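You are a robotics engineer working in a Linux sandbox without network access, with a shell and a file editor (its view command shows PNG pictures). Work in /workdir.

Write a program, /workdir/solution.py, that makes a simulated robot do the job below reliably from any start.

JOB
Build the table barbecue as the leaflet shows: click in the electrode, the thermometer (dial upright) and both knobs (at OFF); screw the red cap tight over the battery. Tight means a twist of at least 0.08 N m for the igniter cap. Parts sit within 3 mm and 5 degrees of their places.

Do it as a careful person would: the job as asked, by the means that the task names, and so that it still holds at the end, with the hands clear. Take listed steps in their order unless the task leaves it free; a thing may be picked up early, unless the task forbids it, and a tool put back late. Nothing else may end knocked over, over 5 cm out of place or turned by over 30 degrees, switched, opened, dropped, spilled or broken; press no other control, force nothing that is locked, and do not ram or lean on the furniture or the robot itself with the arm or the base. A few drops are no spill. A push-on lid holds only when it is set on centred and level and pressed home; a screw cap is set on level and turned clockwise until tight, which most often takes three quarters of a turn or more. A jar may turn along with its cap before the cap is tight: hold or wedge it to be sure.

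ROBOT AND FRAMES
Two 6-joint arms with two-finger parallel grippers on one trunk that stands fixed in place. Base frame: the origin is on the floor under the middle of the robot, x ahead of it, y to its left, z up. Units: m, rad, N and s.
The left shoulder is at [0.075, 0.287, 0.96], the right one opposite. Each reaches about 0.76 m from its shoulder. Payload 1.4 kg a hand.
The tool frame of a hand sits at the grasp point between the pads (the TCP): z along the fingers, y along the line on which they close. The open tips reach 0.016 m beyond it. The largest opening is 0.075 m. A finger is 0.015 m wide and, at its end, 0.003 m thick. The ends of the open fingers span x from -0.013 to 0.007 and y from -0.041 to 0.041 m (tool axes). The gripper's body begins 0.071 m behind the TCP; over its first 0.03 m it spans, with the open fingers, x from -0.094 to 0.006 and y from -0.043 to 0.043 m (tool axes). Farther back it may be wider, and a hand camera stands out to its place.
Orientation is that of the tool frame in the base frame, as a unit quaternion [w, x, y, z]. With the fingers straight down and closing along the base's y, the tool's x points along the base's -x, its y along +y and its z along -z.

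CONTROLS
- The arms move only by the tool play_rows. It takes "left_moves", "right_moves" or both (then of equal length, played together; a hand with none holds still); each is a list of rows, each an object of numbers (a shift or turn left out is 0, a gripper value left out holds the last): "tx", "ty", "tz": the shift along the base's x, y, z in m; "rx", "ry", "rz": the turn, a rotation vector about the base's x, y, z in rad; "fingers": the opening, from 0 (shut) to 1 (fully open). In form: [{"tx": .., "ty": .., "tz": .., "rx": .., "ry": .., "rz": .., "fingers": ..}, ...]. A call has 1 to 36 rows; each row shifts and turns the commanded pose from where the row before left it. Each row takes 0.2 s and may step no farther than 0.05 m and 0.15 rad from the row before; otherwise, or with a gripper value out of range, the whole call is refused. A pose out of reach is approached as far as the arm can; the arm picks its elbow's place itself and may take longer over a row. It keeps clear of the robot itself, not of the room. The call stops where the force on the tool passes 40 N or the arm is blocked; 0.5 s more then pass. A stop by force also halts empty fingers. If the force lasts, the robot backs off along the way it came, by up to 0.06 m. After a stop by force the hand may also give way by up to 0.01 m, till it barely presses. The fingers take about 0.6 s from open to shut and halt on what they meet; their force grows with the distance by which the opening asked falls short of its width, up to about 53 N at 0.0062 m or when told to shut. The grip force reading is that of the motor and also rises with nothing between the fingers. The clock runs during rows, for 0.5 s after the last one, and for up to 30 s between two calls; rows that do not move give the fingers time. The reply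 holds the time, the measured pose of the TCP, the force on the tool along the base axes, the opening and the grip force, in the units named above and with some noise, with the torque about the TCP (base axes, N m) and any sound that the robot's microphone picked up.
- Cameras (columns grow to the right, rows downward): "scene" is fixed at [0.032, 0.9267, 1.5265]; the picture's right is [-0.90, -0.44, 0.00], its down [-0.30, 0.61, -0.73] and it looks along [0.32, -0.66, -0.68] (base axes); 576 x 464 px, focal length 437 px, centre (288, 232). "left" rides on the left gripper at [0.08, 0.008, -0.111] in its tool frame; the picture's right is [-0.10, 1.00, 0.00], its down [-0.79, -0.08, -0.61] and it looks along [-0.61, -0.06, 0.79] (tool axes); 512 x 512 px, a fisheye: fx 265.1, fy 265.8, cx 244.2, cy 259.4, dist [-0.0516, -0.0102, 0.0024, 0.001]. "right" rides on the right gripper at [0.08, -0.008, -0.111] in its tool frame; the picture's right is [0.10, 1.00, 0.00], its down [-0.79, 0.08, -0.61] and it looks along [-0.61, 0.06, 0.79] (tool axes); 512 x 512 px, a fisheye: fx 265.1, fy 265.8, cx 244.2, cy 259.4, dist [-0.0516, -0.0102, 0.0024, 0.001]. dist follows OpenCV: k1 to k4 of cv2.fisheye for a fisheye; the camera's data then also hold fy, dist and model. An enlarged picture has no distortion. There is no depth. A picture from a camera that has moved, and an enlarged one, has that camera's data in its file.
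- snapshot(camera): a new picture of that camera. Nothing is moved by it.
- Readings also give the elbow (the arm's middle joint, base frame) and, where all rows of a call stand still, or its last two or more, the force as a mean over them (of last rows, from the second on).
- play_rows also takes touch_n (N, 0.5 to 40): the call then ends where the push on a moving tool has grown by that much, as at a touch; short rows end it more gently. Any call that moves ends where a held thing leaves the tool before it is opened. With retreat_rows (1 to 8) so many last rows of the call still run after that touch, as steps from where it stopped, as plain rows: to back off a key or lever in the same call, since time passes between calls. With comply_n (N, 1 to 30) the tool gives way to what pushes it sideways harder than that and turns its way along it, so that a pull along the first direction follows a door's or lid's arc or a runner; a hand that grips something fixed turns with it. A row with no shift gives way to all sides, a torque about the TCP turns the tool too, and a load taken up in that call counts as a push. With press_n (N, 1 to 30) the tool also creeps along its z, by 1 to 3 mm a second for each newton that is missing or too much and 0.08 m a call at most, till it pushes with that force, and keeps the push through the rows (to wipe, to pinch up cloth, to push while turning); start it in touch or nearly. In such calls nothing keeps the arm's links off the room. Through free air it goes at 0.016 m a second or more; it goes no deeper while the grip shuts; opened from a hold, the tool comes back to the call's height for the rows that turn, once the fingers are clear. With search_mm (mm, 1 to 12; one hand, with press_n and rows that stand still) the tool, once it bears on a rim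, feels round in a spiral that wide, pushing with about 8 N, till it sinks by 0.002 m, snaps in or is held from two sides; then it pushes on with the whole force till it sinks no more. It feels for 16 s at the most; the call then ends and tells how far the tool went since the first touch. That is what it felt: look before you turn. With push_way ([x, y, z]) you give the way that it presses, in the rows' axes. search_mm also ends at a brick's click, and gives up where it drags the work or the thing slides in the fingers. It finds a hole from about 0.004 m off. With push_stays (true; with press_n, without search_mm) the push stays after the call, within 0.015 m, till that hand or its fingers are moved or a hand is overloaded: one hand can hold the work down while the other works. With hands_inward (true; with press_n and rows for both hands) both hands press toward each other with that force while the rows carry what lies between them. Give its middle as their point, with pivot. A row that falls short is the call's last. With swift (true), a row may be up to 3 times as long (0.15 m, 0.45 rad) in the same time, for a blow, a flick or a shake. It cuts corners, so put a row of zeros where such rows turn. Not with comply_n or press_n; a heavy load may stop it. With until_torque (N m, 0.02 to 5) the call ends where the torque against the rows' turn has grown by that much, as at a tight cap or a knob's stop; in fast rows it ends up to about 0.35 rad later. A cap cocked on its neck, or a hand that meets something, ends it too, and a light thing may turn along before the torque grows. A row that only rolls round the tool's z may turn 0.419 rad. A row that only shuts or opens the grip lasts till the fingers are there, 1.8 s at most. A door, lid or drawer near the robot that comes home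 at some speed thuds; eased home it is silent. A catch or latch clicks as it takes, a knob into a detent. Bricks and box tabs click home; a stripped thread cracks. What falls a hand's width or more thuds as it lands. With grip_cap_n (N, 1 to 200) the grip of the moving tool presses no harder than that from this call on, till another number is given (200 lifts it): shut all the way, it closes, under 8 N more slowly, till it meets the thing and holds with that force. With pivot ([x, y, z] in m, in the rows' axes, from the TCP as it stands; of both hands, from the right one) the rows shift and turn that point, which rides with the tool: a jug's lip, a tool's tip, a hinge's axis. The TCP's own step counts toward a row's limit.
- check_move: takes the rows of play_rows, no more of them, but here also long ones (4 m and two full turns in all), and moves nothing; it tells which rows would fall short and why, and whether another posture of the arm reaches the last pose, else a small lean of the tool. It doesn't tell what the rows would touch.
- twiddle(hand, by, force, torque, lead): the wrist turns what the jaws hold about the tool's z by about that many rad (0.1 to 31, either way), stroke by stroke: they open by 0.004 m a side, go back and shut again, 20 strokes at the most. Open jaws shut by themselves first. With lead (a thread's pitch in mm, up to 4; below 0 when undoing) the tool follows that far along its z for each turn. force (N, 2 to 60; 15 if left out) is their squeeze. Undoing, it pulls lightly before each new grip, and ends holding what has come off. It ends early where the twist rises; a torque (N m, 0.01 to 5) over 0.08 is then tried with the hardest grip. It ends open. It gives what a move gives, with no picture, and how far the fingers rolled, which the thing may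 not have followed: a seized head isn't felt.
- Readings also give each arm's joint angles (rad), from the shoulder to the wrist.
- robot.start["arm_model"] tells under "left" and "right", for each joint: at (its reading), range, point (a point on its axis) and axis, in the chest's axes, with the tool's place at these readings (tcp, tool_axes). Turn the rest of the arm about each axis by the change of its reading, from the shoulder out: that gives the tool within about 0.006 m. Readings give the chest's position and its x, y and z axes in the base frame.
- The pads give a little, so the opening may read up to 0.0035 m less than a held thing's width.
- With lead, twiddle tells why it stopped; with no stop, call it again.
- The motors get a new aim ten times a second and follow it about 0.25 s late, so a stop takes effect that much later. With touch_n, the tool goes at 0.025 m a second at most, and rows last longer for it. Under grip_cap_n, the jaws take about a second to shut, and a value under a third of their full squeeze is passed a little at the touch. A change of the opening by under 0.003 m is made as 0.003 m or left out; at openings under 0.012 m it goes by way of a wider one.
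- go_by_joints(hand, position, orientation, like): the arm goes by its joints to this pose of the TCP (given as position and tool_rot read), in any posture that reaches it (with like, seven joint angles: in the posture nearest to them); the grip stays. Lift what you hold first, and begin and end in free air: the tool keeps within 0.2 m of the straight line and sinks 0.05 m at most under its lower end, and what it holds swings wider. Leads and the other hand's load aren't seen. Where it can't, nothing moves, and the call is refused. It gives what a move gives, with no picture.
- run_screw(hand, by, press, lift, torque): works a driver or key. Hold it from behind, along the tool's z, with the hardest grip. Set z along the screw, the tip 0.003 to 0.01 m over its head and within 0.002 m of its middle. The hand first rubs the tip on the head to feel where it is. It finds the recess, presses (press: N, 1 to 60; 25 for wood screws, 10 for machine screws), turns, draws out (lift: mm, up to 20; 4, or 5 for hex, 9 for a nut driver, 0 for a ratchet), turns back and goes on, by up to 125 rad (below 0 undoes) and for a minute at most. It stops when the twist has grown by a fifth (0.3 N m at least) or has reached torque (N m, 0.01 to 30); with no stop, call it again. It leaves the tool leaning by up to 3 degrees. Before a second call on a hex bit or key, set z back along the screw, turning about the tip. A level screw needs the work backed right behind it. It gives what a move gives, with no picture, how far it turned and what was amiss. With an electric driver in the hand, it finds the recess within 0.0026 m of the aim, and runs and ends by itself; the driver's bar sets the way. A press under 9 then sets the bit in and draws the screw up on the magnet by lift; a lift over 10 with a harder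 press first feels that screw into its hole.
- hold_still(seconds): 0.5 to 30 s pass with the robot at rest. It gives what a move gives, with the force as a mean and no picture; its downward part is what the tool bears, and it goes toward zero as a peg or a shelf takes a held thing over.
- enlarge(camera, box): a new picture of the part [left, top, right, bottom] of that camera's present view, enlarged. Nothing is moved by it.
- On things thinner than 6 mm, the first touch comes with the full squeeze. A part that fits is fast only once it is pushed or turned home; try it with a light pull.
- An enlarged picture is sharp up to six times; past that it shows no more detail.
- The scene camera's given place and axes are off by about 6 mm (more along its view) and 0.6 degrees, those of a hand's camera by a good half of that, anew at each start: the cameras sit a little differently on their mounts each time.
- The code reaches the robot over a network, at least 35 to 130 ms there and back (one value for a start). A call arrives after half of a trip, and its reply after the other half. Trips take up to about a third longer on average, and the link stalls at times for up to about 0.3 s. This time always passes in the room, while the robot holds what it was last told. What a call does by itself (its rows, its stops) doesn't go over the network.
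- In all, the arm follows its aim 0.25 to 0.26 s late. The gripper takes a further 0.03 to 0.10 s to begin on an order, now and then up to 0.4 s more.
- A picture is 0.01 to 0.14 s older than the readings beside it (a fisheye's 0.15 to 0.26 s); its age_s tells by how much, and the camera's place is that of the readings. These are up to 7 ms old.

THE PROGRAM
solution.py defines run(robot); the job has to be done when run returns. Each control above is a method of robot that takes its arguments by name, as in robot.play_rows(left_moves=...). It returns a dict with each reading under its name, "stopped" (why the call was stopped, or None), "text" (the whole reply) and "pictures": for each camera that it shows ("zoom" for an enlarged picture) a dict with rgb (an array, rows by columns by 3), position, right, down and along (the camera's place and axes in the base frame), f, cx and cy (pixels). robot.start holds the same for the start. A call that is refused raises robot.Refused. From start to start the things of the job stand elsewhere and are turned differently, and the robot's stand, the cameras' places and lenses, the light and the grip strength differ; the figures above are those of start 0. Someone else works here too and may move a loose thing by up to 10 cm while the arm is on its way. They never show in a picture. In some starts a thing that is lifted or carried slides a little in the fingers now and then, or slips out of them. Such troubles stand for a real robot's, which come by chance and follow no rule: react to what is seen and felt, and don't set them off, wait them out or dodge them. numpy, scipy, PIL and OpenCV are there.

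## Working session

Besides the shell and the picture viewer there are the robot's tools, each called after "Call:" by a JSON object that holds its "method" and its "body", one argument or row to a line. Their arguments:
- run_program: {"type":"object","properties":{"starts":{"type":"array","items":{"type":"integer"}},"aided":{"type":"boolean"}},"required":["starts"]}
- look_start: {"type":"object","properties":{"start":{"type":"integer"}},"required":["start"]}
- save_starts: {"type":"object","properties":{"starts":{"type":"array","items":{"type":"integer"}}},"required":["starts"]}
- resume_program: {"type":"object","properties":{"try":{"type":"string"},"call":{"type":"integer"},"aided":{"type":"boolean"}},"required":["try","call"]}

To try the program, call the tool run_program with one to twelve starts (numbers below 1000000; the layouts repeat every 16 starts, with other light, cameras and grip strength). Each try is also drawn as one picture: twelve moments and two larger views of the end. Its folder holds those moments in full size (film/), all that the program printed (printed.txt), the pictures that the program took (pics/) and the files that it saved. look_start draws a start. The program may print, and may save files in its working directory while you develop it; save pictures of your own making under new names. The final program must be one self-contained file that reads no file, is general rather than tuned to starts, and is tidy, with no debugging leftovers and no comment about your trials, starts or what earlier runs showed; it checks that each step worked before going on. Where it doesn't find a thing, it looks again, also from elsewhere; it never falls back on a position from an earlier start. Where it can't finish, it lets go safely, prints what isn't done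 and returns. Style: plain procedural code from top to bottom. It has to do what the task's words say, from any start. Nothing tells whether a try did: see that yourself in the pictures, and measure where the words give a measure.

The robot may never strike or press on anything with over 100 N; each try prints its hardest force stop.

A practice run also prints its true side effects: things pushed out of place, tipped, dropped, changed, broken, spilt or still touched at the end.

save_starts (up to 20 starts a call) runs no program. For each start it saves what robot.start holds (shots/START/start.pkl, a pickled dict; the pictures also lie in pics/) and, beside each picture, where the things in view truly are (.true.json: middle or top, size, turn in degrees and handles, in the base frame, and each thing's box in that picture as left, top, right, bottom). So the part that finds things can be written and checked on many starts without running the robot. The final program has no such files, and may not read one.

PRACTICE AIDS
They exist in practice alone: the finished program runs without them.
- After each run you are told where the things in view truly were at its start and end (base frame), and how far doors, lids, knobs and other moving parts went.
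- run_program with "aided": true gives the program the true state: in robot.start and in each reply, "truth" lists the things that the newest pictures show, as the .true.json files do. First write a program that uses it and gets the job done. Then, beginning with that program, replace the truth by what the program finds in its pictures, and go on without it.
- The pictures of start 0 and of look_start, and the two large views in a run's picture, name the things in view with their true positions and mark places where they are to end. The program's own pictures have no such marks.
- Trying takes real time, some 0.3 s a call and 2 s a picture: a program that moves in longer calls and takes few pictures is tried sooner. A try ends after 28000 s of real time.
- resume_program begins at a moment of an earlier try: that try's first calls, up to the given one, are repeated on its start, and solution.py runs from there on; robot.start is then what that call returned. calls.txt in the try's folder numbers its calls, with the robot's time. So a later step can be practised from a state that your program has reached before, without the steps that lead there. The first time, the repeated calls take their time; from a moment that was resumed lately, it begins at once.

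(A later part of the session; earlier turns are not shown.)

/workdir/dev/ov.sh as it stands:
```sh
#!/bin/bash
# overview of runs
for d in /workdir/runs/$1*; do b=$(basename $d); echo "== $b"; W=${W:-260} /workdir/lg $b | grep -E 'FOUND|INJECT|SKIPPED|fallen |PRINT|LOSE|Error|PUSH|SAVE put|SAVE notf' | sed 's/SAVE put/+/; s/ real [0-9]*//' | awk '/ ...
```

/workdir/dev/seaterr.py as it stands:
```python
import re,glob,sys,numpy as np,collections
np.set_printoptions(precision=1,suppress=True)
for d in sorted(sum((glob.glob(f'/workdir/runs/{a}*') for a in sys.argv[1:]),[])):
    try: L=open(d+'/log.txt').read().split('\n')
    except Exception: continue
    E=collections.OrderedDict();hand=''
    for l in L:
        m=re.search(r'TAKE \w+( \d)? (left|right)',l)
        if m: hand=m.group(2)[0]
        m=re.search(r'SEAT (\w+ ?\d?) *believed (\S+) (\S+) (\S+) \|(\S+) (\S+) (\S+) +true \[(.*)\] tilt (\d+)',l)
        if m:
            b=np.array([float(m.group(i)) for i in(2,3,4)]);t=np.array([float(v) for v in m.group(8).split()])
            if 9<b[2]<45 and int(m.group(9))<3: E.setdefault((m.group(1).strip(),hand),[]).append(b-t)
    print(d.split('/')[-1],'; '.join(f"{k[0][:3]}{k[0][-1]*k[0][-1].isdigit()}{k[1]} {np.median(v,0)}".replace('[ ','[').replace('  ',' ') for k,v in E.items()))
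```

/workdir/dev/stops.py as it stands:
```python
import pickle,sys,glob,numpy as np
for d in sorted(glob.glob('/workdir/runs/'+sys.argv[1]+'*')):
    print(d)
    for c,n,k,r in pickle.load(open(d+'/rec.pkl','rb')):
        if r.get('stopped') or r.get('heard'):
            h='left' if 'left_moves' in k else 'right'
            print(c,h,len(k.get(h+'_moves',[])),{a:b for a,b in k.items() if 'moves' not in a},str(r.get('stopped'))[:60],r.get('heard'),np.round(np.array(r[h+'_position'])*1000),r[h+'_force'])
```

Call:
{"method": "run_program", "body": {
  "starts": [57,61,62,63],
  "aided": true
}}

```text
start 57: the program ran to its end; ended at 1827 s after 1249 calls; force stops 0; side effects: none; picture: runs/049_start57/film.png
truly, at the start (base frame, m): barbecue firebox middle [0.429, 0.211, 0.799], turned -93.0 degrees; foil grease cup middle [0.335, 0.003, 0.751], turned -65.0 degrees; burner tube middle [0.588, -0.199, 0.751], turned -89.0 degrees; burner tube middle [0.41, -0.27, 0.751], turned -100.0 degrees; flame tent middle [0.507, 0.019, 0.751], turned -95.0 degrees; flame tent middle [0.508, -0.053, 0.751], turned -90.0 degrees; flame tent middle [0.488, -0.13, 0.751], turned -95.0 degrees; half grate middle [0.294, 0.587, 0.747], turned -96.0 degrees; half grate middle [0.291, 0.436, 0.747], turned -90.0 degrees; igniter battery middle [0.237, -0.262, 0.765], turned 33.0 degrees; barbecue hood middle [0.495, 0.51, 0.793], turned -90.0 degrees; spark electrode middle [0.252, -0.129, 0.746], turned -166.0 degrees; burner knob middle [0.257, 0.102, 0.752], turned -102.0 degrees; burner knob middle [0.256, -0.187, 0.752], turned -7.0 degrees; igniter cap middle [0.48, -0.195, 0.752], turned -6.0 degrees; hood thermometer middle [0.366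, -0.116, 0.764], turned -86.0 degrees
truly, at the end (base frame, m): barbecue firebox middle [0.419, 0.21, 0.799], turned -94.0 degrees; barbecue hood middle [0.451, 0.207, 0.901], turned -94.0 degrees; burner knob middle [0.323, 0.136, 0.847], turned -94.0 degrees; burner knob middle [0.333, 0.295, 0.847], turned -94.0 degrees; igniter cap middle [0.328, 0.215, 0.847], turned -105.0 degrees; hood thermometer middle [0.413, 0.209, 0.912], turned -92.0 degrees; parts block middle [0.368, -0.144, 0.754], turned -86.0 degrees; wall cupboard light button middle [0.483, -0.35, 1.186], slid to -0.0 (shut 0.0, open 0.002)
truly, parts that move: wall cupboard light button slides from 0 (shut) to 2 (open) mm: -0 at the start, -0 to -0 on the way, -0 at the end
burner: it slipped out
tent: out of reach
The barbecue is built.

start 61: the program ran to its end; ended at 2404 s after 1558 calls; force stops 0; side effects: none; picture: runs/049_start61/film.png
truly, at the start (base frame, m): barbecue firebox middle [0.49, 0.167, 0.799], turned -90.0 degrees; foil grease cup middle [0.311, -0.108, 0.751], turned -37.0 degrees; burner tube middle [0.54, -0.252, 0.751], turned -90.0 degrees; burner tube middle [0.711, -0.311, 0.751], turned 110.0 degrees; flame tent middle [0.497, -0.035, 0.751], turned -95.0 degrees; flame tent middle [0.55, -0.112, 0.751], turned -94.0 degrees; flame tent middle [0.545, -0.194, 0.751], turned -91.0 degrees; half grate middle [0.356, 0.53, 0.747], turned -87.0 degrees; half grate middle [0.344, 0.384, 0.747], turned -91.0 degrees; igniter battery middle [0.439, -0.165, 0.765], turned -115.0 degrees; barbecue hood middle [0.617, 0.5, 0.793], turned 178.0 degrees; spark electrode middle [0.43, -0.123, 0.746], turned -59.0 degrees; burner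 knob middle [0.326, 0.017, 0.752], turned 100.0 degrees; burner knob middle [0.296, -0.206, 0.752], turned 113.0 degrees; igniter cap middle [0.562, -0.311, 0.752], turned -108.0 degrees; hood thermometer middle [0.356, -0.236, 0.752], turned 59.0 degrees
truly, at the end (base frame, m): barbecue firebox middle [0.491, 0.167, 0.799], turned -90.0 degrees; barbecue hood middle [0.522, 0.166, 0.901], turned -90.0 degrees; burner knob middle [0.4, 0.248, 0.847], turned -90.0 degrees; burner knob middle [0.398, 0.088, 0.847], turned -91.0 degrees; igniter cap middle [0.399, 0.168, 0.847], turned -8.0 degrees; hood thermometer middle [0.484, 0.166, 0.912], turned -90.0 degrees; parts block middle [0.402, -0.268, 0.754], turned -87.0 degrees; wall cupboard light button middle [0.533, -0.4, 1.186], slid to -0.0 (shut 0.0, open 0.002)
truly, parts that move: wall cupboard light button slides from 0 (shut) to 2 (open) mm: -0 at the start, -0 to -0 on the way, -0 at the end
electrode: it slipped out
cup: it is not where it was
burner: it slipped out
tent: it slipped out
hood: it slipped out
thermometer: it slipped out
thermometer: the hand does not get down to it
thermometer: it does not click
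thermometer: it has shifted in the fingers
The barbecue is built.

start 62: the program ran to its end; ended at 1689 s after 1115 calls; force stops 0; side effects: none; picture: runs/049_start62/film.png
truly, at the start (base frame, m): barbecue firebox middle [0.479, 0.257, 0.799], turned -178.0 degrees; foil grease cup middle [0.344, 0.068, 0.751], turned -82.0 degrees; burner tube middle [0.531, -0.15, 0.751], turned -84.0 degrees; burner tube middle [0.554, -0.199, 0.751], turned 91.0 degrees; flame tent middle [0.519, 0.084, 0.751], turned -94.0 degrees; flame tent middle [0.564, 0.001, 0.751], turned -100.0 degrees; flame tent middle [0.565, -0.078, 0.751], turned -89.0 degrees; half grate middle [0.35, 0.635, 0.747], turned -96.0 degrees; half grate middle [0.355, 0.467, 0.747], turned -87.0 degrees; igniter battery middle [0.328, -0.196, 0.765], turned -67.0 degrees; barbecue hood middle [0.549, 0.562, 0.793], turned -88.0 degrees; spark electrode middle [0.455, 0.023, 0.746], turned -8.0 degrees; burner knob middle [0.289, -0.021, 0.752], turned 12.0 degrees; burner knob middle [0.331, -0.111, 0.752], turned -150.0 degrees; igniter cap middle [0.282, -0.179, 0.752], turned 103.0 degrees; hood thermometer middle [0.411, -0.129, 0.764], turned -84.0 degrees
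truly, at the end (base frame, m): barbecue firebox middle [0.479, 0.257, 0.799], turned -178.0 degrees; barbecue hood middle [0.482, 0.226, 0.901], turned -178.0 degrees; burner knob middle [0.556, 0.352, 0.847], turned -178.0 degrees; burner knob middle [0.396, 0.346, 0.847], turned -177.0 degrees; igniter cap middle [0.476, 0.349, 0.847], turned -165.0 degrees; hood thermometer middle [0.48, 0.264, 0.912], turned -178.0 degrees; parts block middle [0.414, -0.158, 0.754], turned -84.0 degrees
truly, parts that move: wall cupboard light button slides from 0 (shut) to 2 (open) mm: -0 at the start, -0 to -0 on the way, -0 at the end
burner: it slipped out
The barbecue is built.

start 63: the program ran to its end; ended at 2240 s after 1328 calls; force stops 0; side effects: none; picture: runs/049_start63/film.png
truly, at the start (base frame, m): barbecue firebox middle [0.478, 0.209, 0.799], turned -90.0 degrees; foil grease cup middle [0.296, 0.124, 0.751], turned -1.0 degrees; burner tube middle [0.565, -0.236, 0.751], turned -70.0 degrees; burner tube middle [0.387, -0.04, 0.751], turned 3.0 degrees; flame tent middle [0.559, 0.013, 0.751], turned -94.0 degrees; flame tent middle [0.54, -0.063, 0.751], turned -90.0 degrees; flame tent middle [0.546, -0.139, 0.751], turned -88.0 degrees; half grate middle [0.344, 0.595, 0.747], turned -89.0 degrees; half grate middle [0.356, 0.425, 0.747], turned -90.0 degrees; igniter battery middle [0.439, -0.051, 0.765], turned 85.0 degrees; barbecue hood middle [0.551, 0.53, 0.793], turned -91.0 degrees; spark electrode middle [0.3, -0.053, 0.746], turned 179.0 degrees; burner knob middle [0.305, -0.002, 0.752], turned -15.0 degrees; burner knob middle [0.28, -0.125, 0.752], turned -17.0 degrees; igniter cap middle [0.293,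 -0.224, 0.752], turned -86.0 degrees; hood thermometer middle [0.348, -0.157, 0.758], turned 6.0 degrees
truly, at the end (base frame, m): barbecue firebox middle [0.478, 0.209, 0.799], turned -90.0 degrees; flame tent middle [0.367, -0.044, 0.761], turned -45.0 degrees; barbecue hood middle [0.51, 0.209, 0.901], turned -90.0 degrees; burner knob middle [0.386, 0.288, 0.847], turned -90.0 degrees; burner knob middle [0.387, 0.128, 0.847], turned -90.0 degrees; igniter cap middle [0.386, 0.208, 0.847], turned 180.0 degrees; parts block middle [0.4, -0.182, 0.754], turned -90.0 degrees; wall cupboard light button middle [0.533, -0.35, 1.186], slid to -0.0 (shut 0.0, open 0.002)
truly, parts that move: wall cupboard light button slides from 0 (shut) to 2 (open) mm: -0 at the start, -0 to -0 on the way, -0 at the end
cup: it is not where it was
tent: it slipped out
tent: it is not where it was
tent: it is not where it was
tent: it is not where it was
tent: it is not where it was
tent: it is not where it was
thermometer: it is not where it was
thermometer: there is no way to hold it
thermometer: there is no way to hold it
thermometer: there is no way to hold it
thermometer: 'yaw'
CRASH       ~~~~~~~~^^^^^^^^^^^^^^^^^^^^^^^^^^^^^^^
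  File "/workdir/src/i_find.py", line 278, in find_one
    REPORT(name, lens, best)
    ~~~~~~^^^^^^^^^^^^^^^^^^
  File "<string>", line 159, in REPORT
  File "<string>", line 152, in truth_error
  File "<string>", line 10, in truth_pose
KeyError: 'yaw'

thermometer: there is no way to hold it
The barbecue is built.
```

```bash
cd /workdir && bash dev/ov.sh 049 | cut -c1-200 | grep -v LOSE; python dev/stops.py 049 | grep -v 'None snap'; python dev/seaterr.py 049
```

```text
== 049_start57
 58 122 FOUND firebox 1/1; hood 3/0; grate 1 4/0; tent 1 2/0; tent 2 3/0; burner 1 4/1; cup 2/1; thermometer 3/0; knob 1 3/1; battery 5/0; electrode 3/1; rack 5/91; tent 3 2/0; burner 2 4/0; cap 3/0; 
electrode(164) cup(200) burner(276) 
 326 517 INJECT burner 2 held at [341.7 4.4 782.6]
 328 521 PRINT burner: it slipped out
 341 561 fallen burner 2 m 0.80 r 1.34 pool 10 at [341.3 6.9 750.8] tilt 2 true [([0.343, 0.006, 0.751], 0), ([0.454, 0.129, 0.793], 0)]
burner(386) tent(427) tent(507) tent(552) 
 578 898 PRINT tent: out of reach
tent(647) grate(701) grate(739) knob(792) knob(837) battery(947) cap(1153) hood(1198) thermometer(1243) 
1249 1827 PRINT The barbecue is built.
== 049_start61
 50 104 FOUND firebox 3/1; hood 5/0; grate 1 6/0; tent 1 2/0; tent 2 3/0; rack nan/nan; burner 1 3/1; cup 6/0; thermometer 5/93; knob 1 2/1; knob 2 4/2; battery 4/0; electrode 2/1; tent 3 1/1; burner 
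 104 185 INJECT electrode held at [391.6 125.3 894.5]
 106 188 PRINT electrode: it slipped out
 116 200 fallen electrode m 0.79 r 1.04 pool 15 at [389.9 126.3 854.3] tilt 0 true [([0.392, 0.126, 0.85], 0)]
electrode(157) 
 161 276 PRINT cup: it is not where it was
cup(246) burner(327) 
 374 584 PRINT burner: it slipped out
 392 638 fallen burner 2 m 0.83 r 1.38 pool 11 at [342.1 -95.5 753.6] tilt 1 true [([0.52, 0.087, 0.793], 0), ([0.346, -0.096, 0.751], 0)]
burner(452) tent(505) 
 521 833 INJECT tent 2 held at [540.8 -195.2 781.6]
 523 838 PRINT tent: it slipped out
 536 871 fallen tent 2 m 1.18 r 1.67 pool 17 at [542.8 -194.9 749.7] tilt 0 true [([0.521, 0.167, 0.823], 0), ([0.55, -0.112, 0.751], 0), ([0.546, -0.195, 0.751], 0)]
tent(623) tent(700) grate(760) grate(837) knob(882) knob(930) battery(982) cap(1173) 
1189 1864 PRINT hood: it slipped out
1199 1883 fallen hood m 0.93 r 1.23 pool 3 at [621.5 507.2 789.4] tilt 0 true [([0.618, 0.505, 0.793], 0)]
hood(1282) 
1298 2029 PRINT thermometer: it slipped out
1314 2051 fallen thermometer m 0.70 r 1.30 pool 17 at [352.8 -234.4 753.3] tilt 52 true [([0.359, -0.235, 0.752], 52)]
thermometer(1398) 
1412 2196 PRINT thermometer: the hand does not get down to it
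1439 2232 PRINT thermometer: it does not click
1466 2276 PRINT thermometer: it has shifted in the fingers
thermometer(1552) 
1558 2404 PRINT The barbecue is built.
== 049_start62
 58 126 FOUND firebox 2/0; hood 2/0; grate 1 4/0; tent 1 2/0; tent 2 2/0; tent 3 1/0; rack nan/nan; burner 1 5/1; cup 2/0; thermometer 4/0; knob 1 2/2; battery 6/0; electrode 2/0; burner 2 3/0; knob 2
electrode(163) cup(204) burner(294) 
 340 506 INJECT burner 1 held at [367.1 3.2 782.5]
 342 510 PRINT burner: it slipped out
 354 547 fallen burner 1 m 0.75 r 1.30 pool 10 at [365.4 5.5 753.4] tilt 1 true [([0.365, 0.006, 0.751], 0)]
burner(397) tent(459) tent(504) tent(580) grate(626) grate(683) knob(735) knob(780) battery(841) cap(1000) hood(1043) thermometer(1092) thermometer(1110) 
1115 1689 PRINT The barbecue is built.
== 049_start63
 64 136 FOUND firebox 2/1; hood 1/0; grate 1 2/0; tent 1 1/0; tent 2 1/0; burner 1 1/0; burner 2 2/0; cup 358/87; thermometer 3/0; knob 1 2/1; knob 2 3/1; battery 1/0; electrode 2/0; rack 2/90; tent 3
electrode(144) 
 148 286 PRINT cup: it is not where it was
 170 339 fallen cup m 0.32 r 0.51 pool 2 at [621.4 7.6 913.1] tilt 139 true [([0.296, 0.124, 0.751], 0)]
cup(218) burner(295) burner(387) 
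 403 681 INJECT tent 3 held at [560.6 12.5 781.6]
 405 686 PRINT tent: it slipped out
 417 724 fallen tent 3 m 1.14 r 1.58 pool 18 at [560.7 14.6 750.] tilt 0 true [([0.56, 0.013, 0.751], 0), ([0.54, -0.063, 0.751], 0), ([0.546, -0.139, 0.751], 0)]
tent(462) tent(556) 
 587 971 PRINT tent: it is not where it was
 602 998 PRINT tent: it is not where it was
 619 1034 PRINT tent: it is not where it was
 636 1069 PRINT tent: it is not where it was
 653 1104 PRINT tent: it is not where it was
 659 1114 SKIPPED tent
grate(712) grate(760) knob(804) knob(847) battery(899) cap(1084) hood(1135) 
1141 1840 PRINT thermometer: it is not where it was
1171 1901 PRINT thermometer: there is no way to hold it
1174 1907 PRINT thermometer: there is no way to hold it
1183 1923 PRINT thermometer: there is no way to hold it
1239 2038 fallen thermometer m 0.24 r 0.53 pool 4 at [577. 66.1 885.7] tilt 30 true [([0.332, -0.078, 0.758], 180)]
1248 2059 fallen thermometer m 0.34 r 0.67 pool 8 at [566.4 123. 920.9] tilt 42 true [([0.332, -0.078, 0.758], 180)]
1257 2081 fallen thermometer m 0.28 r 0.71 pool 4 at [384.8 17.3 759.5] tilt 92 true [([0.332, -0.078, 0.758], 180)]
1269 2105 fallen thermometer m 0.09 r 0.28 pool 2 at [223. 378.7 760.4] tilt 90 true [([0.332, -0.078, 0.758], 180)]
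1279 2121 fallen thermometer m 0.26 r 0.62 pool 2 at [625.4 354. 920.5] tilt 82 true [([0.332, -0.078, 0.758], 180)]
1288 2139 fallen thermometer m 0.50 r 0.71 pool 11 at [429.1 32.5 760.6] tilt 67 true [([0.332, -0.078, 0.758], 180)]
1304 2184 fallen thermometer m 0.29 r 0.63 pool 4 at [637.1 51.2 866.7] tilt 29 true []
1322 2227 PRINT thermometer: 'yaw'
KeyError: 'yaw'
1323 2230 PRINT thermometer: there is no way to hold it
1324 2232 SKIPPED thermometer
1328 2240 PRINT The barbecue is built.
/workdir/runs/049_start57
/workdir/runs/049_start61
374 left 5 {} stopped in row 5 (left hand): the held thing left the tool;  None [356. -76. 782.] [0.4, -1.0, 0.6]
1189 left 7 {} stopped in row 7 (left hand): the held thing left the tool;  thud [ 603.  485. 1017.] [-0.5, -0.3, -1.9]
1298 right 5 {} stopped in row 5 (right hand): the held thing left the tool; None [ 342. -239.  788.] [-0.4, 0.3, -0.2]
/workdir/runs/049_start62
/workdir/runs/049_start63
049_start57 elel [-0.5 0.1 0.1]; cupl [-0.7 1.5 -1. ]; bur1l [0.2 2.1 1.1]; bur2l [-0.6 1. -0.1]; ten1l [-1.3 0.4 0.9]; ten2l [-0.5 0.6 1.8]; ten3l [0.1 -6.5 0.8]; gra1l [0.2 -0.6 -0.3]; gra2l [0. -1.3 -0.2]; kno2l [-0.5 1.2 -0.3]; kno1l [0.1 -1.  0.2]; batl [1.1 0.5 -1.4]; capl [-0.7 -0.4 -1.7]; hool [-0.8 3.8 1.6]; thel [-0.9 1.2 0.2]
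049_start61 elel [-0.9 -0.3 1.9]; cupl [0.2 -0.2 -0.2]; bur1l [0.5 1.2 -0.3]; bur2l [0.3 -0.6 -0.1]; ten3l [0.4 0.1 1.4]; ten1l [0.1 0.2 1.2]; ten2l [-0.9 0.1 0.5]; gra1l [-0.2 -0.2 -0.2]; gra2l [0. 0.9 2. ]; kno1l [0.7 0.4 0.8]; kno2l [0.9 1.4 1.8]; batr [1. -0.6 0.6]; capl [1.2 -0.9 -1. ]; hool [-0.7 1.1 3.4]; thel [0.1 -0.6 1.3]
049_start62 elel [0.9 -0.9 1.3]; cupl [-0.3 0.2 -1.7]; bur2l [0.6 0.6 -0.3]; bur1l [0.6 -0.1 1. ]; ten1l [0.1 0.7 0.9]; ten3l [1.1 0.5 1.2]; ten2l [0.4 0.6 1.6]; gra1l [-0.2 -0.1 -0.2]; gra2l [1.3 -0.7 1.8]; kno1l [-0.8 0.6 0.2]; kno2l [-0.1 1.1 0. ]; batl [0.9 0.2 0.7]; capl [0.5 0.9 -1. ]; hool [-1.1 0.2 2.8]; thel [-0.2 1.5 -0.7]
049_start63 elel [-0.7 0.6 0. ]; cupl [-0.2 0.7 -0.9]; bur1l [0.4 0.8 -0.7]; bur2l [-0.2 1.8 -1.1]; ten1l [0. 0.3 0.6]; ten3l [0. -0.1 1.3]; gra1l [0.2 2. -0.3]; gra2l [-0.1 0.1 -0.2]; kno1l [-0.6 2.  0.7]; kno2l [-0.2 1.2 0.7]; batl [-1.3 0.6 1.1]; capl [-1.  0.6 -0.8]; hool [1. 1.4 1.9]
```

```bash
cd /workdir && W=200 ./lg 049_start63 556 640 | grep -v ' > ' | cut -c1-170 | head -120
```

```text
 556 926 see tent 3 556 Z True 0.71 106 -0.4 0.2 -0.1 |0.2 -0.4 -0.0
 556 926 see tent 1 555 W True 0.64 129 -0.0 -0.1 0.0 |-0.1 0.1 -0.1
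 556 926 see tent 3 555 W True 0.76 107 -0.3 -0.1 0.1 |-0.0 -0.1 0.0
 556 926 SEAT tent 3 believed -0.5 -1.6 -0.3 |0.3 0.7 -179.5 true [-0. 0.5 0.] tilt 0 yaw 1
 556 926 friction [0.9 3.6 1.9 5.1 3.6 4.] [1.1 3.4 1.6 5. 4.2 4.5]
 556 926 SAVE put tent 3 real 682
 556 926 TAKE tent 2 right cost 4.3
 556 926 TRAVEL right [545. -139. 788.] tilt 15
 556 926 TRAVEL left [220. 480. 970.] tilt 0
 560 938 see tent 2 560 W True 0.77 173 -0.8 -0.7 -0.8 |-0.1 0.2 -0.2
 561 938 see tent 2 561 Z True 0.80 174 -0.0 0.1 0.2 |0.0 0.0 0.0
 561 938 home_in 0 calls [0.4 -1.9 1.7] -> [0.4 -1.9 1.7] rot [0.2 0.2 -0.1]
 563 940 see tent 2 563 Z True 0.82 171 -0.7 1.2 -0.3 |0.1 0.1 0.1
 563 940 home_in 0 calls [-1. -0.1 0.2] -> [-1. -0.1 0.2] rot [-0.1 -0.2 0.]
 567 945 lower 4 calls [-1. -0.1 12.2] -> [0.4 0.1 -0.1] rot [-0.5 0.1 -0.1]
 571 950 see tent 2 571 Z True 0.83 167 -0.5 0.3 -0.4 |0.2 0.2 0.0
 571 950 held 0.2 0.3 -1.2 |-0.2 0.4 0.0
 571 950 friction [0.9 3.6 1.9 5.1 3.6 4.] [1.1 3.4 0.2 5. 4.2 4.5]
 571 950 SAVE took tent 2 real 694
 571 950 SET_DOWN tent 2 table [365. -45. -0.]
 571 950 TRAVEL right [364. -46. 787.] tilt 15
 575 956 see tent 2 575 W True 0.73 165 0.0 -0.0 -0.1 |-0.1 -0.0 0.0
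 575 956 home_in 0 calls [-0.5 -0.7 -0.1] -> [-0.5 -0.7 -0.1] rot [0. 0. 0.1]
 582 966 lower 6 calls [-2.7 -0.7 21.3] -> [1.7 2.9 15.4] rot [0.3 0.3 -0.3]
 582 966 LET_GO tent 2
 586 971 see tent 2 586 W False 0.41 173 -0.0 0.0 -0.0 |-0.0 0.0 -0.0
 587 971 see tent 2 587 Z False 0.37 171 -0.0 0.0 -0.0 |-0.0 0.0 -0.0
 587 971 LOSE tent 2
 587 971 TROUBLE set_down it is not where it was
 587 971 PRINT tent: it is not where it was
 587 971 RECOVER tent
 587 971 BACK_OFF right
 593 980 SEARCH ['firebox', 'tent 1', 'tent 2', 'tent 3']
 593 980 TRAVEL right [388. -12. 906.] tilt 0
 595 982 see firebox 595 W True 0.62 299 -1.9 0.6 -0.5 |0.0 0.2 0.2
 595 982 see stand 595 W True 0.69 54 0.0 -1.3 0.2 |-0.1 0.0 -0.1
 595 982 see knob 1 595 W True 0.79 152 0.3 0.3 -0.2 |0.0 -0.0 -0.1
 595 982 see battery 595 W True 0.82 63 0.2 -0.1 0.2 |-0.0 -0.0 -0.7
 595 982 cand tent 2 595 W m 1.08 s 0.68 c 0.99 b 0.66 v 1.00 err 4 8
 596 982 cand tent 2 596 Z m 0.84 s 0.50 c 0.83 b 0.75 v 1.00 err 13 8
 596 982 stand now [0.7 -4.7] missing 0
 596 982 TRUE tent [367. -44. 0.] tilt 8
 596 982 TRUE thermometer [332. -78. 36.] tilt 180
 596 982 TAKE tent 2 left cost 1.9
 596 982 TRAVEL left [365. -45. 788.] tilt 5
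 596 982 TRAVEL right [230. -490. 890.] tilt 0
 601 998 see tent 2 601 W False 0.43 178 0.0 0.0 0.0 |-0.0 0.0 0.0
 602 998 see tent 2 602 Z False 0.37 177 0.0 0.0 0.0 |-0.0 0.0 0.0
 602 998 LOSE tent 2
 602 998 TROUBLE take it is not where it was
 602 998 PRINT tent: it is not where it was
 602 998 RECOVER tent
 602 998 BACK_OFF left
 608 1007 SEARCH ['firebox', 'tent 1', 'tent 2', 'tent 3']
 608 1007 TRAVEL right [386. -15. 906.] tilt 0
 608 1007 TRAVEL left [220. 480. 970.] tilt 0
 612 1020 see firebox 612 W True 0.62 289 -0.5 -0.5 -0.9 |-0.0 0.1 0.0
 612 1020 see knob 1 612 W True 0.79 151 0.1 -0.3 0.0 |-0.0 0.0 -0.0
 612 1020 see battery 612 W True 0.79 61 0.1 -0.5 0.5 |-0.0 -0.0 1.5
 612 1020 cand tent 2 612 W m 1.07 s 0.67 c 0.99 b 0.68 v 1.00 err 4 8
 613 1020 cand tent 2 613 Z m 0.86 s 0.51 c 0.87 b 0.65 v 1.00 err 12 8
 613 1020 stand now [0.7 -4.7] missing 0
 613 1020 TRUE tent [367. -44. 0.] tilt 8
 613 1020 TAKE tent 2 left cost 2.0
 613 1020 TRAVEL left [363. -46. 788.] tilt 15
 613 1020 TRAVEL right [230. -490. 890.] tilt 0
 618 1034 see firebox 618 W True 0.50 111 0.3 -1.1 -1.1 |-0.0 0.3 -0.3
 618 1034 see tent 2 618 W False 0.42 171 -0.0 0.0 0.0 |-0.0 -0.0 -0.0
 619 1034 see tent 2 619 Z False 0.37 173 -0.0 0.0 0.0 |-0.0 -0.0 -0.0
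 619 1034 LOSE tent 2
 619 1034 TROUBLE take it is not where it was
 619 1034 PRINT tent: it is not where it was
 619 1034 RECOVER tent
 619 1034 BACK_OFF left
 625 1044 SEARCH ['firebox', 'tent 1', 'tent 2', 'tent 3']
 625 1044 TRAVEL right [386. -15. 906.] tilt 0
 625 1044 TRAVEL left [220. 480. 970.] tilt 0
 629 1055 see firebox 629 W True 0.60 293 -0.7 -0.2 -0.6 |-0.0 0.1 0.1
 629 1055 see knob 1 629 W True 0.79 152 0.1 -0.3 0.0 |-0.0 0.0 0.1
 629 1055 see battery 629 W True 0.80 61 0.1 -0.2 0.2 |-0.0 -0.0 1.1
 629 1055 cand tent 2 629 W m 1.07 s 0.68 c 0.98 b 0.66 v 1.00 err 4 8
 630 1055 cand tent 2 630 Z m 0.88 s 0.50 c 0.94 b 0.70 v 1.00 err 6 8
 630 1055 stand now [0.7 -4.7] missing 0
 630 1055 TRUE tent [367. -44. 0.] tilt 8
 630 1055 TRUE thermometer [332. -78. 36.] tilt 180
 630 1055 TAKE tent 2 left cost 2.4
 630 1055 TRAVEL left [354. -55. 788.] tilt 20
 630 1055 TRAVEL right [230. -490. 890.] tilt 0
 635 1069 see firebox 635 W True 0.47 97 -0.0 -0.6 -1.8 |-0.0 0.2 -0.1
 635 1069 see tent 2 635 W False 0.35 167 -0.0 0.0 0.0 |-0.0 0.0 0.0
 636 1069 see tent 2 636 Z False 0.31 167 -0.0 0.0 0.0 |-0.0 0.0 0.0
 636 1069 LOSE tent 2
 636 1069 TROUBLE take it is not where it was
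 636 1069 PRINT tent: it is not where it was
 636 1069 RECOVER tent
 636 1069 BACK_OFF left
 File "/workdir/src/m_job.py", line 178, in assemble
 fit_part(choose_part(kind_name, seat), seat)
 ~~~~~~~~^^^^^^^^^^^^^^^^^^^^^^^^^^^^^^^^^^^^
 File "/workdir/src/m_job.py", line 107, in fit_part
 plan = plan_move(name, seat) if holder_of(name) else pick_up(name, seat)
 ~~~~~~~^^^^^^^^^^^^
 File "/workdir/src/m_job.py", line 80, in pick_up
 scan_from(HANDS[int(middle_of(name)[1] < -0.03)], middle_of(name), CHANCE.uniform(-0.6, 0.6))
 ~~~~~~~~~^^^^^^^^^^^^^^^^^^^^^^^^^^^^^^^^^^^^^^^^^^^^^^^^^^^^^^^^^^^^^^^^^^^^^^^^^^^^^^^^^^^^
 File "/workdir/src/i_find.py", line 378, in scan_from
 scan(hand)
 ~~~~^^^^^^
 File "<string>", line 183, in scan
 File "<string>", line 164, in scan
 File "/workdir/src/i_find.py", line 370, in scan
 find_in(lens, kind_name, points)
 ~~~~~~~^^^^^^^^^^^^^^^^^^^^^^^^^
 File "/workdir/src/i_find.py", line 299, in find_in
 if not find_one(name, kind_name, lens, places):
 ~~~~~~~~^^^^^^^^^^^^^^^^^^^^^^^^^^^^^^^
 File "/workdir/src/i_find.py", line 278, in find_one
 REPORT(name, lens, best)
 ~~~~~~^^^^^^^^^^^^^^^^^^
 File "<string>", line 159, in REPORT
```

```bash
cd /workdir && cat src/i_find.py
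```

```text
# ---------------------------------------------------------------- finding things by their colours

# how each paint differs from the table in lightness, two tints and busyness: the mean, then the spread
LOOKS = {"table": (0, 0, 0, -4.2, 0.22, 0.025, 0.035, 0.8), "green": (-0.4, -0.38, 0, -3.7, 0.35, 0.12, 0.08, 1),
         "grey": (-0.35, -0.03, 0.1, -3.5, 0.35, 0.03, 0.04, 0.9), "steel": (0.05, 0.04, -0.05, -2.6, 0.38, 0.08, 0.16, 0.8),
         "brass": (-0.6, 0.45, -1.4, -2.6, 0.3, 0.15, 0.45, 0.8), "black": (-0.7, -0.03, 0.08, -2.3, 0.3, 0.08, 0.07, 0.8),
         "iron": (-0.55, 0, 0.03, -2.2, 0.3, 0.03, 0.035, 0.55), "shade": (-0.7, 0, 0.03, -2.2, 0.35, 0.03, 0.04, 0.6),
         "white": (0.25, 0.04, -0.04, -2.3, 0.2, 0.035, 0.06, 0.6),
         "red": (-0.4, 1.4, -0.75, -3, 0.35, 0.45, 0.3, 0.9), "blue": (-0.6, -0.3, 0.65, -2.2, 0.35, 0.22, 0.4, 0.6),
         "brown": (-0.55, 0.2, -0.38, -3.1, 0.25, 0.08, 0.13, 0.9), "wood": (-0.3, 0.34, -0.42, -3.4, 0.25, 0.08, 0.1, 0.8),
         "beech": (-0.25, 0.42, -0.8, -3.6, 0.35, 0.1, 0.18, 0.9), "hand": (-0.8, 0.03, 0, -4, 0.3, 0.04, 0.07, 0.7),
         "lime": (-0.3, -0.7, -0.25, -2.1, 0.35, 0.3, 0.2, 0.6), "paper": (0.2, 0.02, -0.05, -3, 0.3, 0.06, 0.08, 1)}
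STOCK = {"firebox": 1, "hood": 1, "grate": 2, "tent": 3, "rack": 1, "burner": 2, "cup": 1, "thermometer": 1, "knob": 2,
         "cap": 1, "battery": 1, "electrode": 1}
MERITS = {"stand": 0.42, "firebox": 0.7, "hood": 0.75, "rack": 0.6, "cup": 0.55, "thermometer": 0.6}
VIEWS = [("left", -0.26, 0, 0), ("left", -0.24, -0.03, -0.9), ("left", -0.38, -0.12, -0.4), ("left", -0.38, 0.28, 0),
         ("left", -0.19, 0.3, 0), ("right", -0.26, -0.05, 0.3), ("right", -0.38, -0.22, 0), ("right", -0.19, -0.27, 0),
         ("right", -0.38, -0.4, 0), ("right", -0.14, -0.4, 0)]
# the tone in which the marks of a round thing stand out, and dots (mm) where it is higher (1) or lower (-1) than about them
MARKS = {"knob": (0, [(x, y, 23.7, 1 if abs(x) < 2 else -1) for x in (-3, -1, 1, 3) for y in range(4, 13)]),
         "thermometer": (1, [(*rot_z(-2.4) @ (r, 0, 36), 1) for r in range(4, 14)]
                         + [(*rot_z(a) @ (15, 0, 36), -1) for a in np.linspace(0.82, 1.46, 10)])}
LOST = {}
FALLEN = set()
CELL = 0.003
TABLE_MESH = solid([block(-218, -10, 278, 490, -20, 0, "table")])
IN_RACK = 0.006
OVERHEAD = ((0.01, 0.01, 1), (0.7, 0, 1), (-0.7, 0, 1), (0, 0.7, 1), (0, -0.7, 1))
ON_TABLE = doubt(4, 1, 0.2, 3)
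ASKEW = doubt(3, 3, 4, 4)
WANDERS = {"firebox": doubt(1.5, 0, 0, 0.7), "stand": doubt(1.5, 0, 0, 0.7), "thermometer": doubt(4, 2, 3, 3)}


def note_table_tone(lens, points):
    """Judges the tones of the bare table from these points of it, some of which may lie under things not yet found."""
    camera = lens["hand"] + " camera"
    pixels = project(lens, carry(inverse(where(camera)), points))
    pixels = pixels[sample(in_the_open(lens).astype(np.uint8), pixels[None])[0] * in_picture(lens, pixels) > 0]
    if len(pixels) > 150:
        found = sample(picture_tones(lens), pixels[None, ::1 + len(pixels) // 500])[0]
        odds = likelihoods(found[None] - found[:, None], ("table", "grey", "green"))
        plain = found[norm(found[:, 1:] - found[np.log(odds.sum(0) + 10).sum(1).argmax(), 1:]) < 0.04]
        NODES[camera]["tone"] = np.r_[np.percentile(plain[:, 0], 65), np.median(plain[:, 1:], 0)]


def likelihoods(marks, paints):
    looks = np.array([LOOKS[name] for name in paints], np.float32).reshape(-1, 2, 4)[..., :marks.shape[-1]]
    return np.array([(1 + np.square((marks - mean) / spread).sum(-1) / 6) ** -5 / spread.prod() for mean, spread in looks])


def paint_odds(lens):
    """For each paint, how much each pixel speaks for it (up to 1) or against it (down to -1)."""
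    if "odds" not in lens:
        marks = picture_tones(lens) - NODES[lens["hand"] + " camera"]["tone"].astype(np.float32)
        if "box" not in lens:
            slope = np.hypot(*np.gradient(marks[..., 0]))
            marks = np.dstack([marks, np.log(cv2.GaussianBlur(slope, (0, 0), 1.5) + 0.004)])
        likely = likelihoods(marks, PAINTS)
        lens["odds"] = np.clip(np.log(likely / (likely.mean(0) + 0.3 * likely[0])) / 2 + 0.3, -1, 1)
        lens["odds"][PAINT_NUMBER["steel"]] *= 0.4
    return lens["odds"]


def in_the_open(lens, *apart):
    """Marks the pixels that no known thing covers."""
    height, width = lens["rgb"].shape[:2]
    covered = np.zeros((height, width), np.uint8)
    for mesh, T in in_the_way(*apart):
        corners = carry(inverse(where(lens["hand"] + " camera")) @ T, mesh["points"])[mesh["faces"]]
        rims = np.concatenate([np.linspace(corners[:, k], corners[:, (k + 1) % 4], 5, False, axis=1) for k in range(4)], 1)
        for rim in project(lens, rims[(corners[..., 2] > 0.005).all(1)]):
            cv2.fillPoly(covered, [np.clip(rim, -3000, 3000).astype(np.int32)], 1)
    pixels = np.stack(np.meshgrid(np.arange(width), np.arange(height)), -1)
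    return in_picture(lens, pixels) & (cv2.dilate(covered, np.ones((7, 7), np.uint8)) == 0)


def unexplained(lens):
    """The distance of what is known to be in each pixel, the odds of each paint beyond those of the paint that is
    known to be there, and where the known things have no edge. Nothing is sought in front of the floor."""
    C, (height, width) = where(lens["hand"] + " camera"), lens["rgb"].shape[:2]
    directions = rays(lens, np.stack(np.meshgrid(np.arange(1, width, 2), np.arange(1, height, 2)), -1))
    bodies = [(mesh, inverse(C) @ T) for mesh, T in in_the_way() + [(TABLE_MESH, where("stand"))]]
    hits = [first_hits(rows.reshape(-1, 3), bodies)[:3] for rows in np.array_split(directions, 16)]
    depth, paint, normal = (np.concatenate(parts).reshape(*directions.shape[:2], -1) for parts in zip(*hits))
    marks = np.dstack([normal, paint, np.log(depth) * 10]).astype(np.float32)
    edges = (cv2.dilate(marks, np.ones((5, 5))) - cv2.erode(marks, np.ones((5, 5)))).max(2) > 0.8
    depth, paint, plain = (v.repeat(2, 0).repeat(2, 1) for v in (depth[..., 0], paint[..., 0], ~edges))
    odds = paint_odds(lens)
    odds = np.maximum(odds - np.take_along_axis(odds, paint[None], 0).clip(0), -1)
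    return depth.astype(np.float32), np.where(depth < 2, odds, odds.clip(max=0)), plain & (depth < 2)


def size_of(kind_name):
    return norm(np.ptp(KINDS[kind_name]["mesh"]["points"], axis=0))


def is_round(kind_name):
    return KINDS[kind_name]["turns"] == ROUND or kind_name == "knob"


@functools.cache
def poses_on_table(kind_name, fallen):
    """The thermometer may also stand on its stem, on the table or in the rack; what has fallen may lie any way up."""
    facts = KINDS[kind_name]
    if not fallen:
        return list(facts["rests"]) + [np.eye(4), shift(0, 0, IN_RACK)] * (kind_name == "thermometer")
    rolls = range(0 if is_round(kind_name) or facts["turns"] == 2 else -150, 181, 30)
    turns = [rot_x(pitch * DEG) @ rot_y(roll * DEG) for roll in rolls for pitch in (0, -25, 25, -50, 50)
             if not (is_round(kind_name) and pitch or kind_name in ("grate", "hood") and abs(roll) > 60)]
    spans = [facts["mesh"]["points"] @ R.T for R in turns]
    return [pose(R, -span.min(0) - np.ptp(span, axis=0) * (0.5, 0.5, 0)) for R, span in zip(turns, spans)]


@functools.cache
def surface_dots(kind_name, fallen, rest, eyes):
    """Dots with their paints on what shows of a thing from these places; dots with their directions on its edges."""
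    mesh, T = KINDS[kind_name]["mesh"], poses_on_table(kind_name, fallen)[rest]
    points = carry(T, mesh["points"])
    pick, dots, paints = np.random.default_rng(0), [], []
    for eye in np.array(eyes):
        directions = unit(pick.uniform(points.min(0), points.max(0), (600 // len(eyes), 3)) - eye)
        depth, paint, _, body = first_hits(directions, [(mesh, shift(*-eye) @ T)])
        dots.append((eye + directions * depth[:, None])[body == 0])
        paints.append(paint[body == 0])
    dots, paints = np.vstack(dots), np.concatenate(paints)
    count = int(np.clip(np.ptp(points, axis=0).max() * 1000, 40, 70 if fallen else 120))
    some = pick.permutation(len(dots))[:count]
    above = pose(rot_x(np.pi), eyes[0])
    edges = edge_points(dict(f=2000, cx=9000, cy=9000, rgb=np.empty((18000, 18000, 0))), mesh, inverse(above) @ T, [], 2)
    few = slice(0, None, 1 + len(edges["P"]) // count)
    return dots[some], paints[some], carry(above, edges["P"][few]), -np.arctan2(*edges["across"][few].T[::-1])


def likely_poses(kind_name, lens, area, yaws, news=None):
    """For the three places among these level points that look most like a kind of thing, how much they do so and its
    likeliest poses there. What has fallen is sought among the known things, by the news in the picture."""
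    facts, C, fallen = KINDS[kind_name], where(lens["hand"] + " camera"), news is not None
    size = size_of(kind_name)
    cell = max(CELL, size / (40 if fallen else 70))
    rim = 2 + int(norm(carry(np.array(poses_on_table(kind_name, fallen)), facts["mesh"]["points"])[..., :2]).max() / cell)
    xs, ys = (np.arange(area[:, k].min() - rim * cell, area[:, k].max() + (rim + 1) * cell, cell) for k in (0, 1))
    plane = np.stack(np.meshgrid(xs, ys, area[:1, 2], indexing="ij"), -1)[:, :, 0]
    if fallen:
        depth, odds, plain = news
    else:
        bare = in_the_open(lens, {"firebox": "stand", "hood": "stand", "thermometer": "rack"}.get(kind_name))
        if kind_name == "stand":
            bare &= cv2.blur(paint_odds(lens)[PAINT_NUMBER["green"]], (21, 21)) < 0.3
        depth, odds, plain = bare * np.float32(9), paint_odds(lens), np.ones_like(bare)
    down, right = np.gradient(picture_tones(lens), axis=(0, 1)) * plain[..., None]
    slopes = cv2.GaussianBlur(np.dstack([(right * right).sum(2), (right * down).sum(2), (down * down).sum(2)]), (0, 0),
                              0.5 * cell * lens["f"] / norm(C[:3, 3] - area.mean(0)))

    @functools.cache
    def level_view(level):
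        """Where a level of the space over the table is in the picture, whether it shows, and how its edges run."""
        X = carry(inverse(C), plane + 2 * cell * level * UP)
        pixels = project(lens, X)
        shows = in_picture(lens, pixels) & (sample(depth, pixels) > (norm(X) - 0.02 if fallen else 4.5))
        shows &= within_table(plane) > -0.01 if things("stand") else True
        x, y = map(unit, np.gradient(pixels, axis=(0, 1)))
        M = sample(slopes, pixels)[..., [[0, 1], [1, 2]]]
        xx, xy, yy = (np.einsum("...i,...ij,...j", a, M, b) for a, b in ((x, x), (x, y), (y, y)))
        return pixels, shows.astype(np.float32), (shows * (xx - yy + 2j * xy) / (xx + yy + 0.0004)).astype(np.complex64)

    @functools.cache
    def layer(level, paint):
        return sample(odds[paint], level_view(level)[0]) * level_view(level)[1]

    def mean_over(dots, yaw, values):
        cells = np.rint(dots @ rot_z(yaw).T / (cell, cell, 2 * cell)).astype(int) + (rim, rim, 0)
        return sum(values(n, k, np.s_[i:i + len(xs) - 2 * rim, j:j + len(ys) - 2 * rim])
                   for n, (i, j, k) in enumerate(cells.tolist())) / len(dots)

    eyes = (tuple(C[:3, 3] - area.mean(0)),) if kind_name == "stand" else OVERHEAD
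    poses, maps = [], []
    for rest, T in enumerate(poses_on_table(kind_name, fallen)):
        dots, paints, edges, across = surface_dots(kind_name, fallen, rest, eyes)
        repeats = (ROUND if is_round(kind_name) else facts["turns"]) if abs(T[2, 2]) > 0.99 else 1
        for yaw in yaws[:len(yaws) // repeats]:
            twice = np.exp(-2j * (across + yaw)).astype(np.complex64)
            colour = mean_over(dots, yaw, lambda n, k, part: layer(k, paints[n])[part])
            lines = mean_over(edges, yaw, lambda n, k, part: level_view(k)[2][part] * twice[n]).real
            shown = mean_over(dots[::4], yaw, lambda n, k, part: level_view(k)[1][part])
            poses.append(spin(yaw) @ T)
            maps.append((colour + lines) / (1 + np.maximum(shown, 0.5) * 3) * 2)
    maps, poses, plane, found = np.array(maps), np.array(poses), plane[rim:-rim, rim:-rim], []
    maps[:, cKDTree(area).query(plane)[0] > 0.015] = -1
    for _ in range(3):
        top = maps.max()
        near = norm(plane - plane[np.unravel_index(maps.argmax(), maps.shape)[1:]]) < max(0.025, size / 3)
        local, group = maps[:, near], []
        while len(group) < 5 and local.max() > max(0.4 * top, 0.15):
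            k, place = np.unravel_index(local.argmax(), local.shape)
            group.append(shift(*plane[near][place]) @ poses[k])
            local[(poses[:, :3, :3] * poses[k, :3, :3]).sum((1, 2)) > 1 + 2 * np.cos(0.6)] = -1
        found += [(top, group)] * bool(group)
        maps[:, near] = -1
    return found


def colour_match(name, lens, T):
    """How well a thing at this pose suits the picture's colours, how bare the table is about it, and what share shows."""
    C, others = outlook(name, lens)
    back, mesh = inverse(C), kind_of(name)["mesh"]
    outline = project(lens, carry(back @ T, mesh["points"]))
    margin = 0.009 * lens["f"] / norm((back @ T)[:3, 3])
    pixels = np.stack(np.meshgrid(*np.linspace(outline.min(0) - margin, outline.max(0) + margin, 60).T), -1).reshape(-1, 2)
    directions = rays(lens, pixels)
    depth, paint, _, body = first_hits(directions, [(mesh, back @ T)])
    shows = in_picture(lens, pixels)
    shows &= first_hits(directions, [(m, back @ S) for m, S in others])[0] > depth - 2 * MM
    own = shows & (body == 0)
    if own.sum() < 20:
        return -1.0, -1.0, 0.0
    away = cKDTree(pixels[body == 0]).query(pixels)[0]
    ring = shows & (away > 0.4 * margin) & (away < margin)
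    column, row = pixels[shows].astype(int).T
    odds = np.zeros(len(pixels))
    odds[shows] = paint_odds(lens)[paint[shows], row, column]
    return (np.average(odds[own], weights=np.bincount(paint[own])[paint[own]] ** -0.6), odds[ring].sum() / (ring.sum() + 10),
            own.sum() / (body == 0).sum())


def turn_to_marks(name, lens, T):
    """The turn about its axis that brings a round thing to where its marks are seen; None if they do not show."""
    tone, dots = MARKS[NODES[name]["kind"]]
    dots, signs = np.array(dots)[:, :3] * MM, np.array(dots)[:, 3]
    T = inverse(where(lens["hand"] + " camera")) @ T
    eye = carry(inverse(T), np.zeros(3)) - dots.mean(0)
    turns = np.array([spin(a) for a in np.arange(360) * DEG])
    blurred = cv2.GaussianBlur(picture_tones(lens)[..., tone], (0, 0), 0.4 * MM * lens["f"] / norm(eye))
    match = sample(blurred, project(lens, carry(T @ turns, dots))) @ signs / len(signs)
    REPORT_MARKS(name, lens, unit(eye)[2], match)
    return turns[match.argmax()] if unit(eye)[2] > 0.2 and match.max() - np.median(match) > 0.08 else None


def weigh_pose(name, kind_name, lens, guess, T):
    """Enters a thing on the table at a guessed pose, on trial, and fits it to the picture from T; the merit tells how
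    much it looks like it."""
    camera = lens["hand"] + " camera"
    leaning = 3.0 if kind_name == "thermometer" else 0.05
    set_node(name, "table", inverse(where("table")) @ guess, doubt(40, 0.3 + leaning / 4, leaning, 30), kind=kind_name,
             wander=WANDERS.get(kind_name, ON_TABLE), seat=None)
    slant = np.diag([0, 0, 1, 1, 1, 0]) @ lever(T[:3, 3] - where("table")[:3, 3]) @ spread_against("table", camera)
    spread = np.c_[slant, doubt(2 + 12 * size_of(kind_name), 0.5 + leaning / 4, leaning, 4), mesh_error(name, camera)]
    spread = root_of(spread @ spread.T)
    result = sight(name, lens, T, spread, 12 if norm(slant[3]) > DEG else 3, 0.62)
    turn = turn_to_marks(name, lens, result["T"]) if kind_name in MARKS and "box" in lens else None
    if turn is not None:
        T = result["T"] @ turn
        NODES[name]["T"] = NODES[name]["T"] @ turn
        result = sight(name, lens, T, 0.5 * spread + np.outer(np.r_[0, 0, 0, T[:3, 2]], np.r_[0, 0, 0, T[:3, 2]]) * 2 * DEG, 1)
    colour, bare, shown = colour_match(name, lens, result["T"])
    return dict(result, colour=colour, bare=bare, shown=shown, guess=guess, entered=NODES[name]["T"],
                merit=(result["score"] + 0.4 * colour + 0.3 * min(bare, 0))
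                * (shown > np.interp(size_of(kind_name), (0.15, 0.25), (0.8, 0.55))))


def forget(name):
    NODES[name].pop("kind", None)
    NODES[name]["parent"] = "table"


def lose(name, fallen=False):
    """Gives up what was known of a thing, but for the place about which to look for it."""
    LOST[name] = middle_of(name) * (1, 1, 0) + (table_height() + 0.02) * UP
    FALLEN.update([name] * fallen)
    forget(name)


def find_one(name, kind_name, lens, places):
    """Enters a thing at the first of these places where it bears a closer look."""
    camera = lens["hand"] + " camera"
    for guesses in places:
        results = sorted((weigh_pose(name, kind_name, lens, T, T) for T in guesses), key=lambda result: -result["merit"])
        best = results[0]
        REPORT(name, lens, best)
        if best["merit"] > 0.48 and kind_name not in ("stand", "firebox", "hood"):
            view = picture(lens["hand"], carry(best["T"], kind_of(name)["mesh"]["points"]))
            best = max((weigh_pose(name, kind_name, view, result["guess"], result["T"]) for result in results
                        if result["merit"] > best["merit"] - 0.3), key=lambda result: result["merit"])
            REPORT(name, view, best)
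        if best["merit"] > MERITS.get(kind_name, 0.65) and best["score"] > np.interp(best["colour"], (0.3, 0.5), (0.48, 0.4)):
            NODES[name]["T"] = best["entered"]
            take_fit(name, camera, best, mesh_error(name, camera))
            return True
        forget(name)
    return False


def find_in(lens, kind_name, area, yaws=np.arange(0, 360, 10) * DEG):
    """Enters the things of one kind that are missing and show in this picture."""
    for name in names_of(kind_name):
        if name not in things():
            places = [group for _, group in likely_poses(kind_name, lens, area, yaws)]
            if kind_name == "thermometer" and things("rack") and share_in_view("rack", lens) > 0.3:
                places.insert(0, [where("rack") @ shift(0, y, IN_RACK) for y in (-0.03, 0.03)])
            if not find_one(name, kind_name, lens, places):
                return


def names_of(kind_name):
    count = STOCK.get(kind_name, 1)
    return [kind_name] if count == 1 else [f"{kind_name} {k + 1}" for k in range(count)]


def missing():
    return [name for kind_name in STOCK for name in names_of(kind_name) if name not in things()]


def table_points():
    grid = np.stack(np.meshgrid(*np.linspace(TABLETOP[0, :2], TABLETOP[-1, :2], 80).T, [0]), -1).reshape(-1, 3)
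    return carry(where("stand"), grid)


def find_stand():
    """The leaflet's stand marks the table's place, and with it the wall's and the cupboard's."""
    ahead = np.stack(np.meshgrid(np.linspace(0.25, 1, 75), np.linspace(-0.3, 0.7, 50), [table_height()]), -1).reshape(-1, 3)
    for hand in HANDS[::-1]:
        travel(hand, PARKED[hand], False)
        lens = dict(RIG["robot"].snapshot(camera="scene")["pictures"]["scene"], hand="scene")
        set_node("scene camera", None, camera_pose(lens), doubt(7, 7, 0.6, 0.6))
        note_table_tone(lens, ahead[ahead[:, 0] < 0.6])
        if "tone" in NODES["scene camera"]:
            find_in(lens, "stand", ahead[ahead[:, 0] > 0.45], np.arange(-15, 16, 5) * DEG)
        if things("stand"):
            return loosen("stand", doubt(12, 0, 0, 0.5))
    raise Trouble("the table is not to be seen")


def table_in_view(hand):
    points = table_points()
    return points[unit(points - where(hand + " camera")[:3, 3]) @ where(hand)[:3, :3] @ GAZE > 0.72]


def find_firebox_anew(lens):
    """What is known of the firebox is given up only if it is clearly seen elsewhere."""
    node, cov = dict(NODES["firebox"]), BELIEF["cov"].copy()
    forget("firebox")
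    find_in(lens, "firebox", table_in_view(lens["hand"]))
    if not things("firebox"):
        NODES["firebox"], BELIEF["cov"] = node, cov


def look_about(hand):
    """Takes a wide picture and checks what is known against it; a loose thing that is not in its place is lost."""
    lens, camera = picture(hand), hand + " camera"
    if take_bearings(lens) is False and calibrated(hand):
        find_firebox_anew(lens)
    for name in things(*STOCK, "stand") * calibrated(hand):
        offset = carry(inverse(where(camera)), middle_of(name))
        if name == "stand":
            observe(name, lens, least=0.55)
        elif NODES[name]["parent"] == "table" and name != "firebox" and norm(offset) < 0.36 and unit(offset)[2] > 0.68:
            if share_in_view(name, lens) > 0.6 and observe(name, lens, tries=3) is False and not look_closely(name, hand):
                lose(name)
    return lens


def scan(hand):
    """Looks about and searches the middle of the picture for what is missing."""
    lens, camera = look_about(hand), hand + " camera"
    if not load_of(hand):
        find_own_fingers(hand, lens)
    note_table_tone(lens, table_points())
    for kind_name in STOCK:
        points = table_in_view(hand)
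        if len(points) and "tone" in NODES[camera] and (kind_name == "firebox" or calibrated(hand)):
            find_in(lens, kind_name, points)


def scan_from(hand, point, turn):
    try:
        travel(hand, view_of(hand, point, turn))
    except Trouble:
        return
    scan(hand)


def survey(rounds, wanted):
    """Looks over the table from a set of places, turned anew in each round, till the things wanted are found."""
    for extra in rounds:
        for hand, x, y, turn in VIEWS:
            if extra and not set(missing()) & set(wanted):
                return
            scan_from(hand, carry(where("stand"), np.array([x - extra / 20, y, 0.03])), turn + extra)
```

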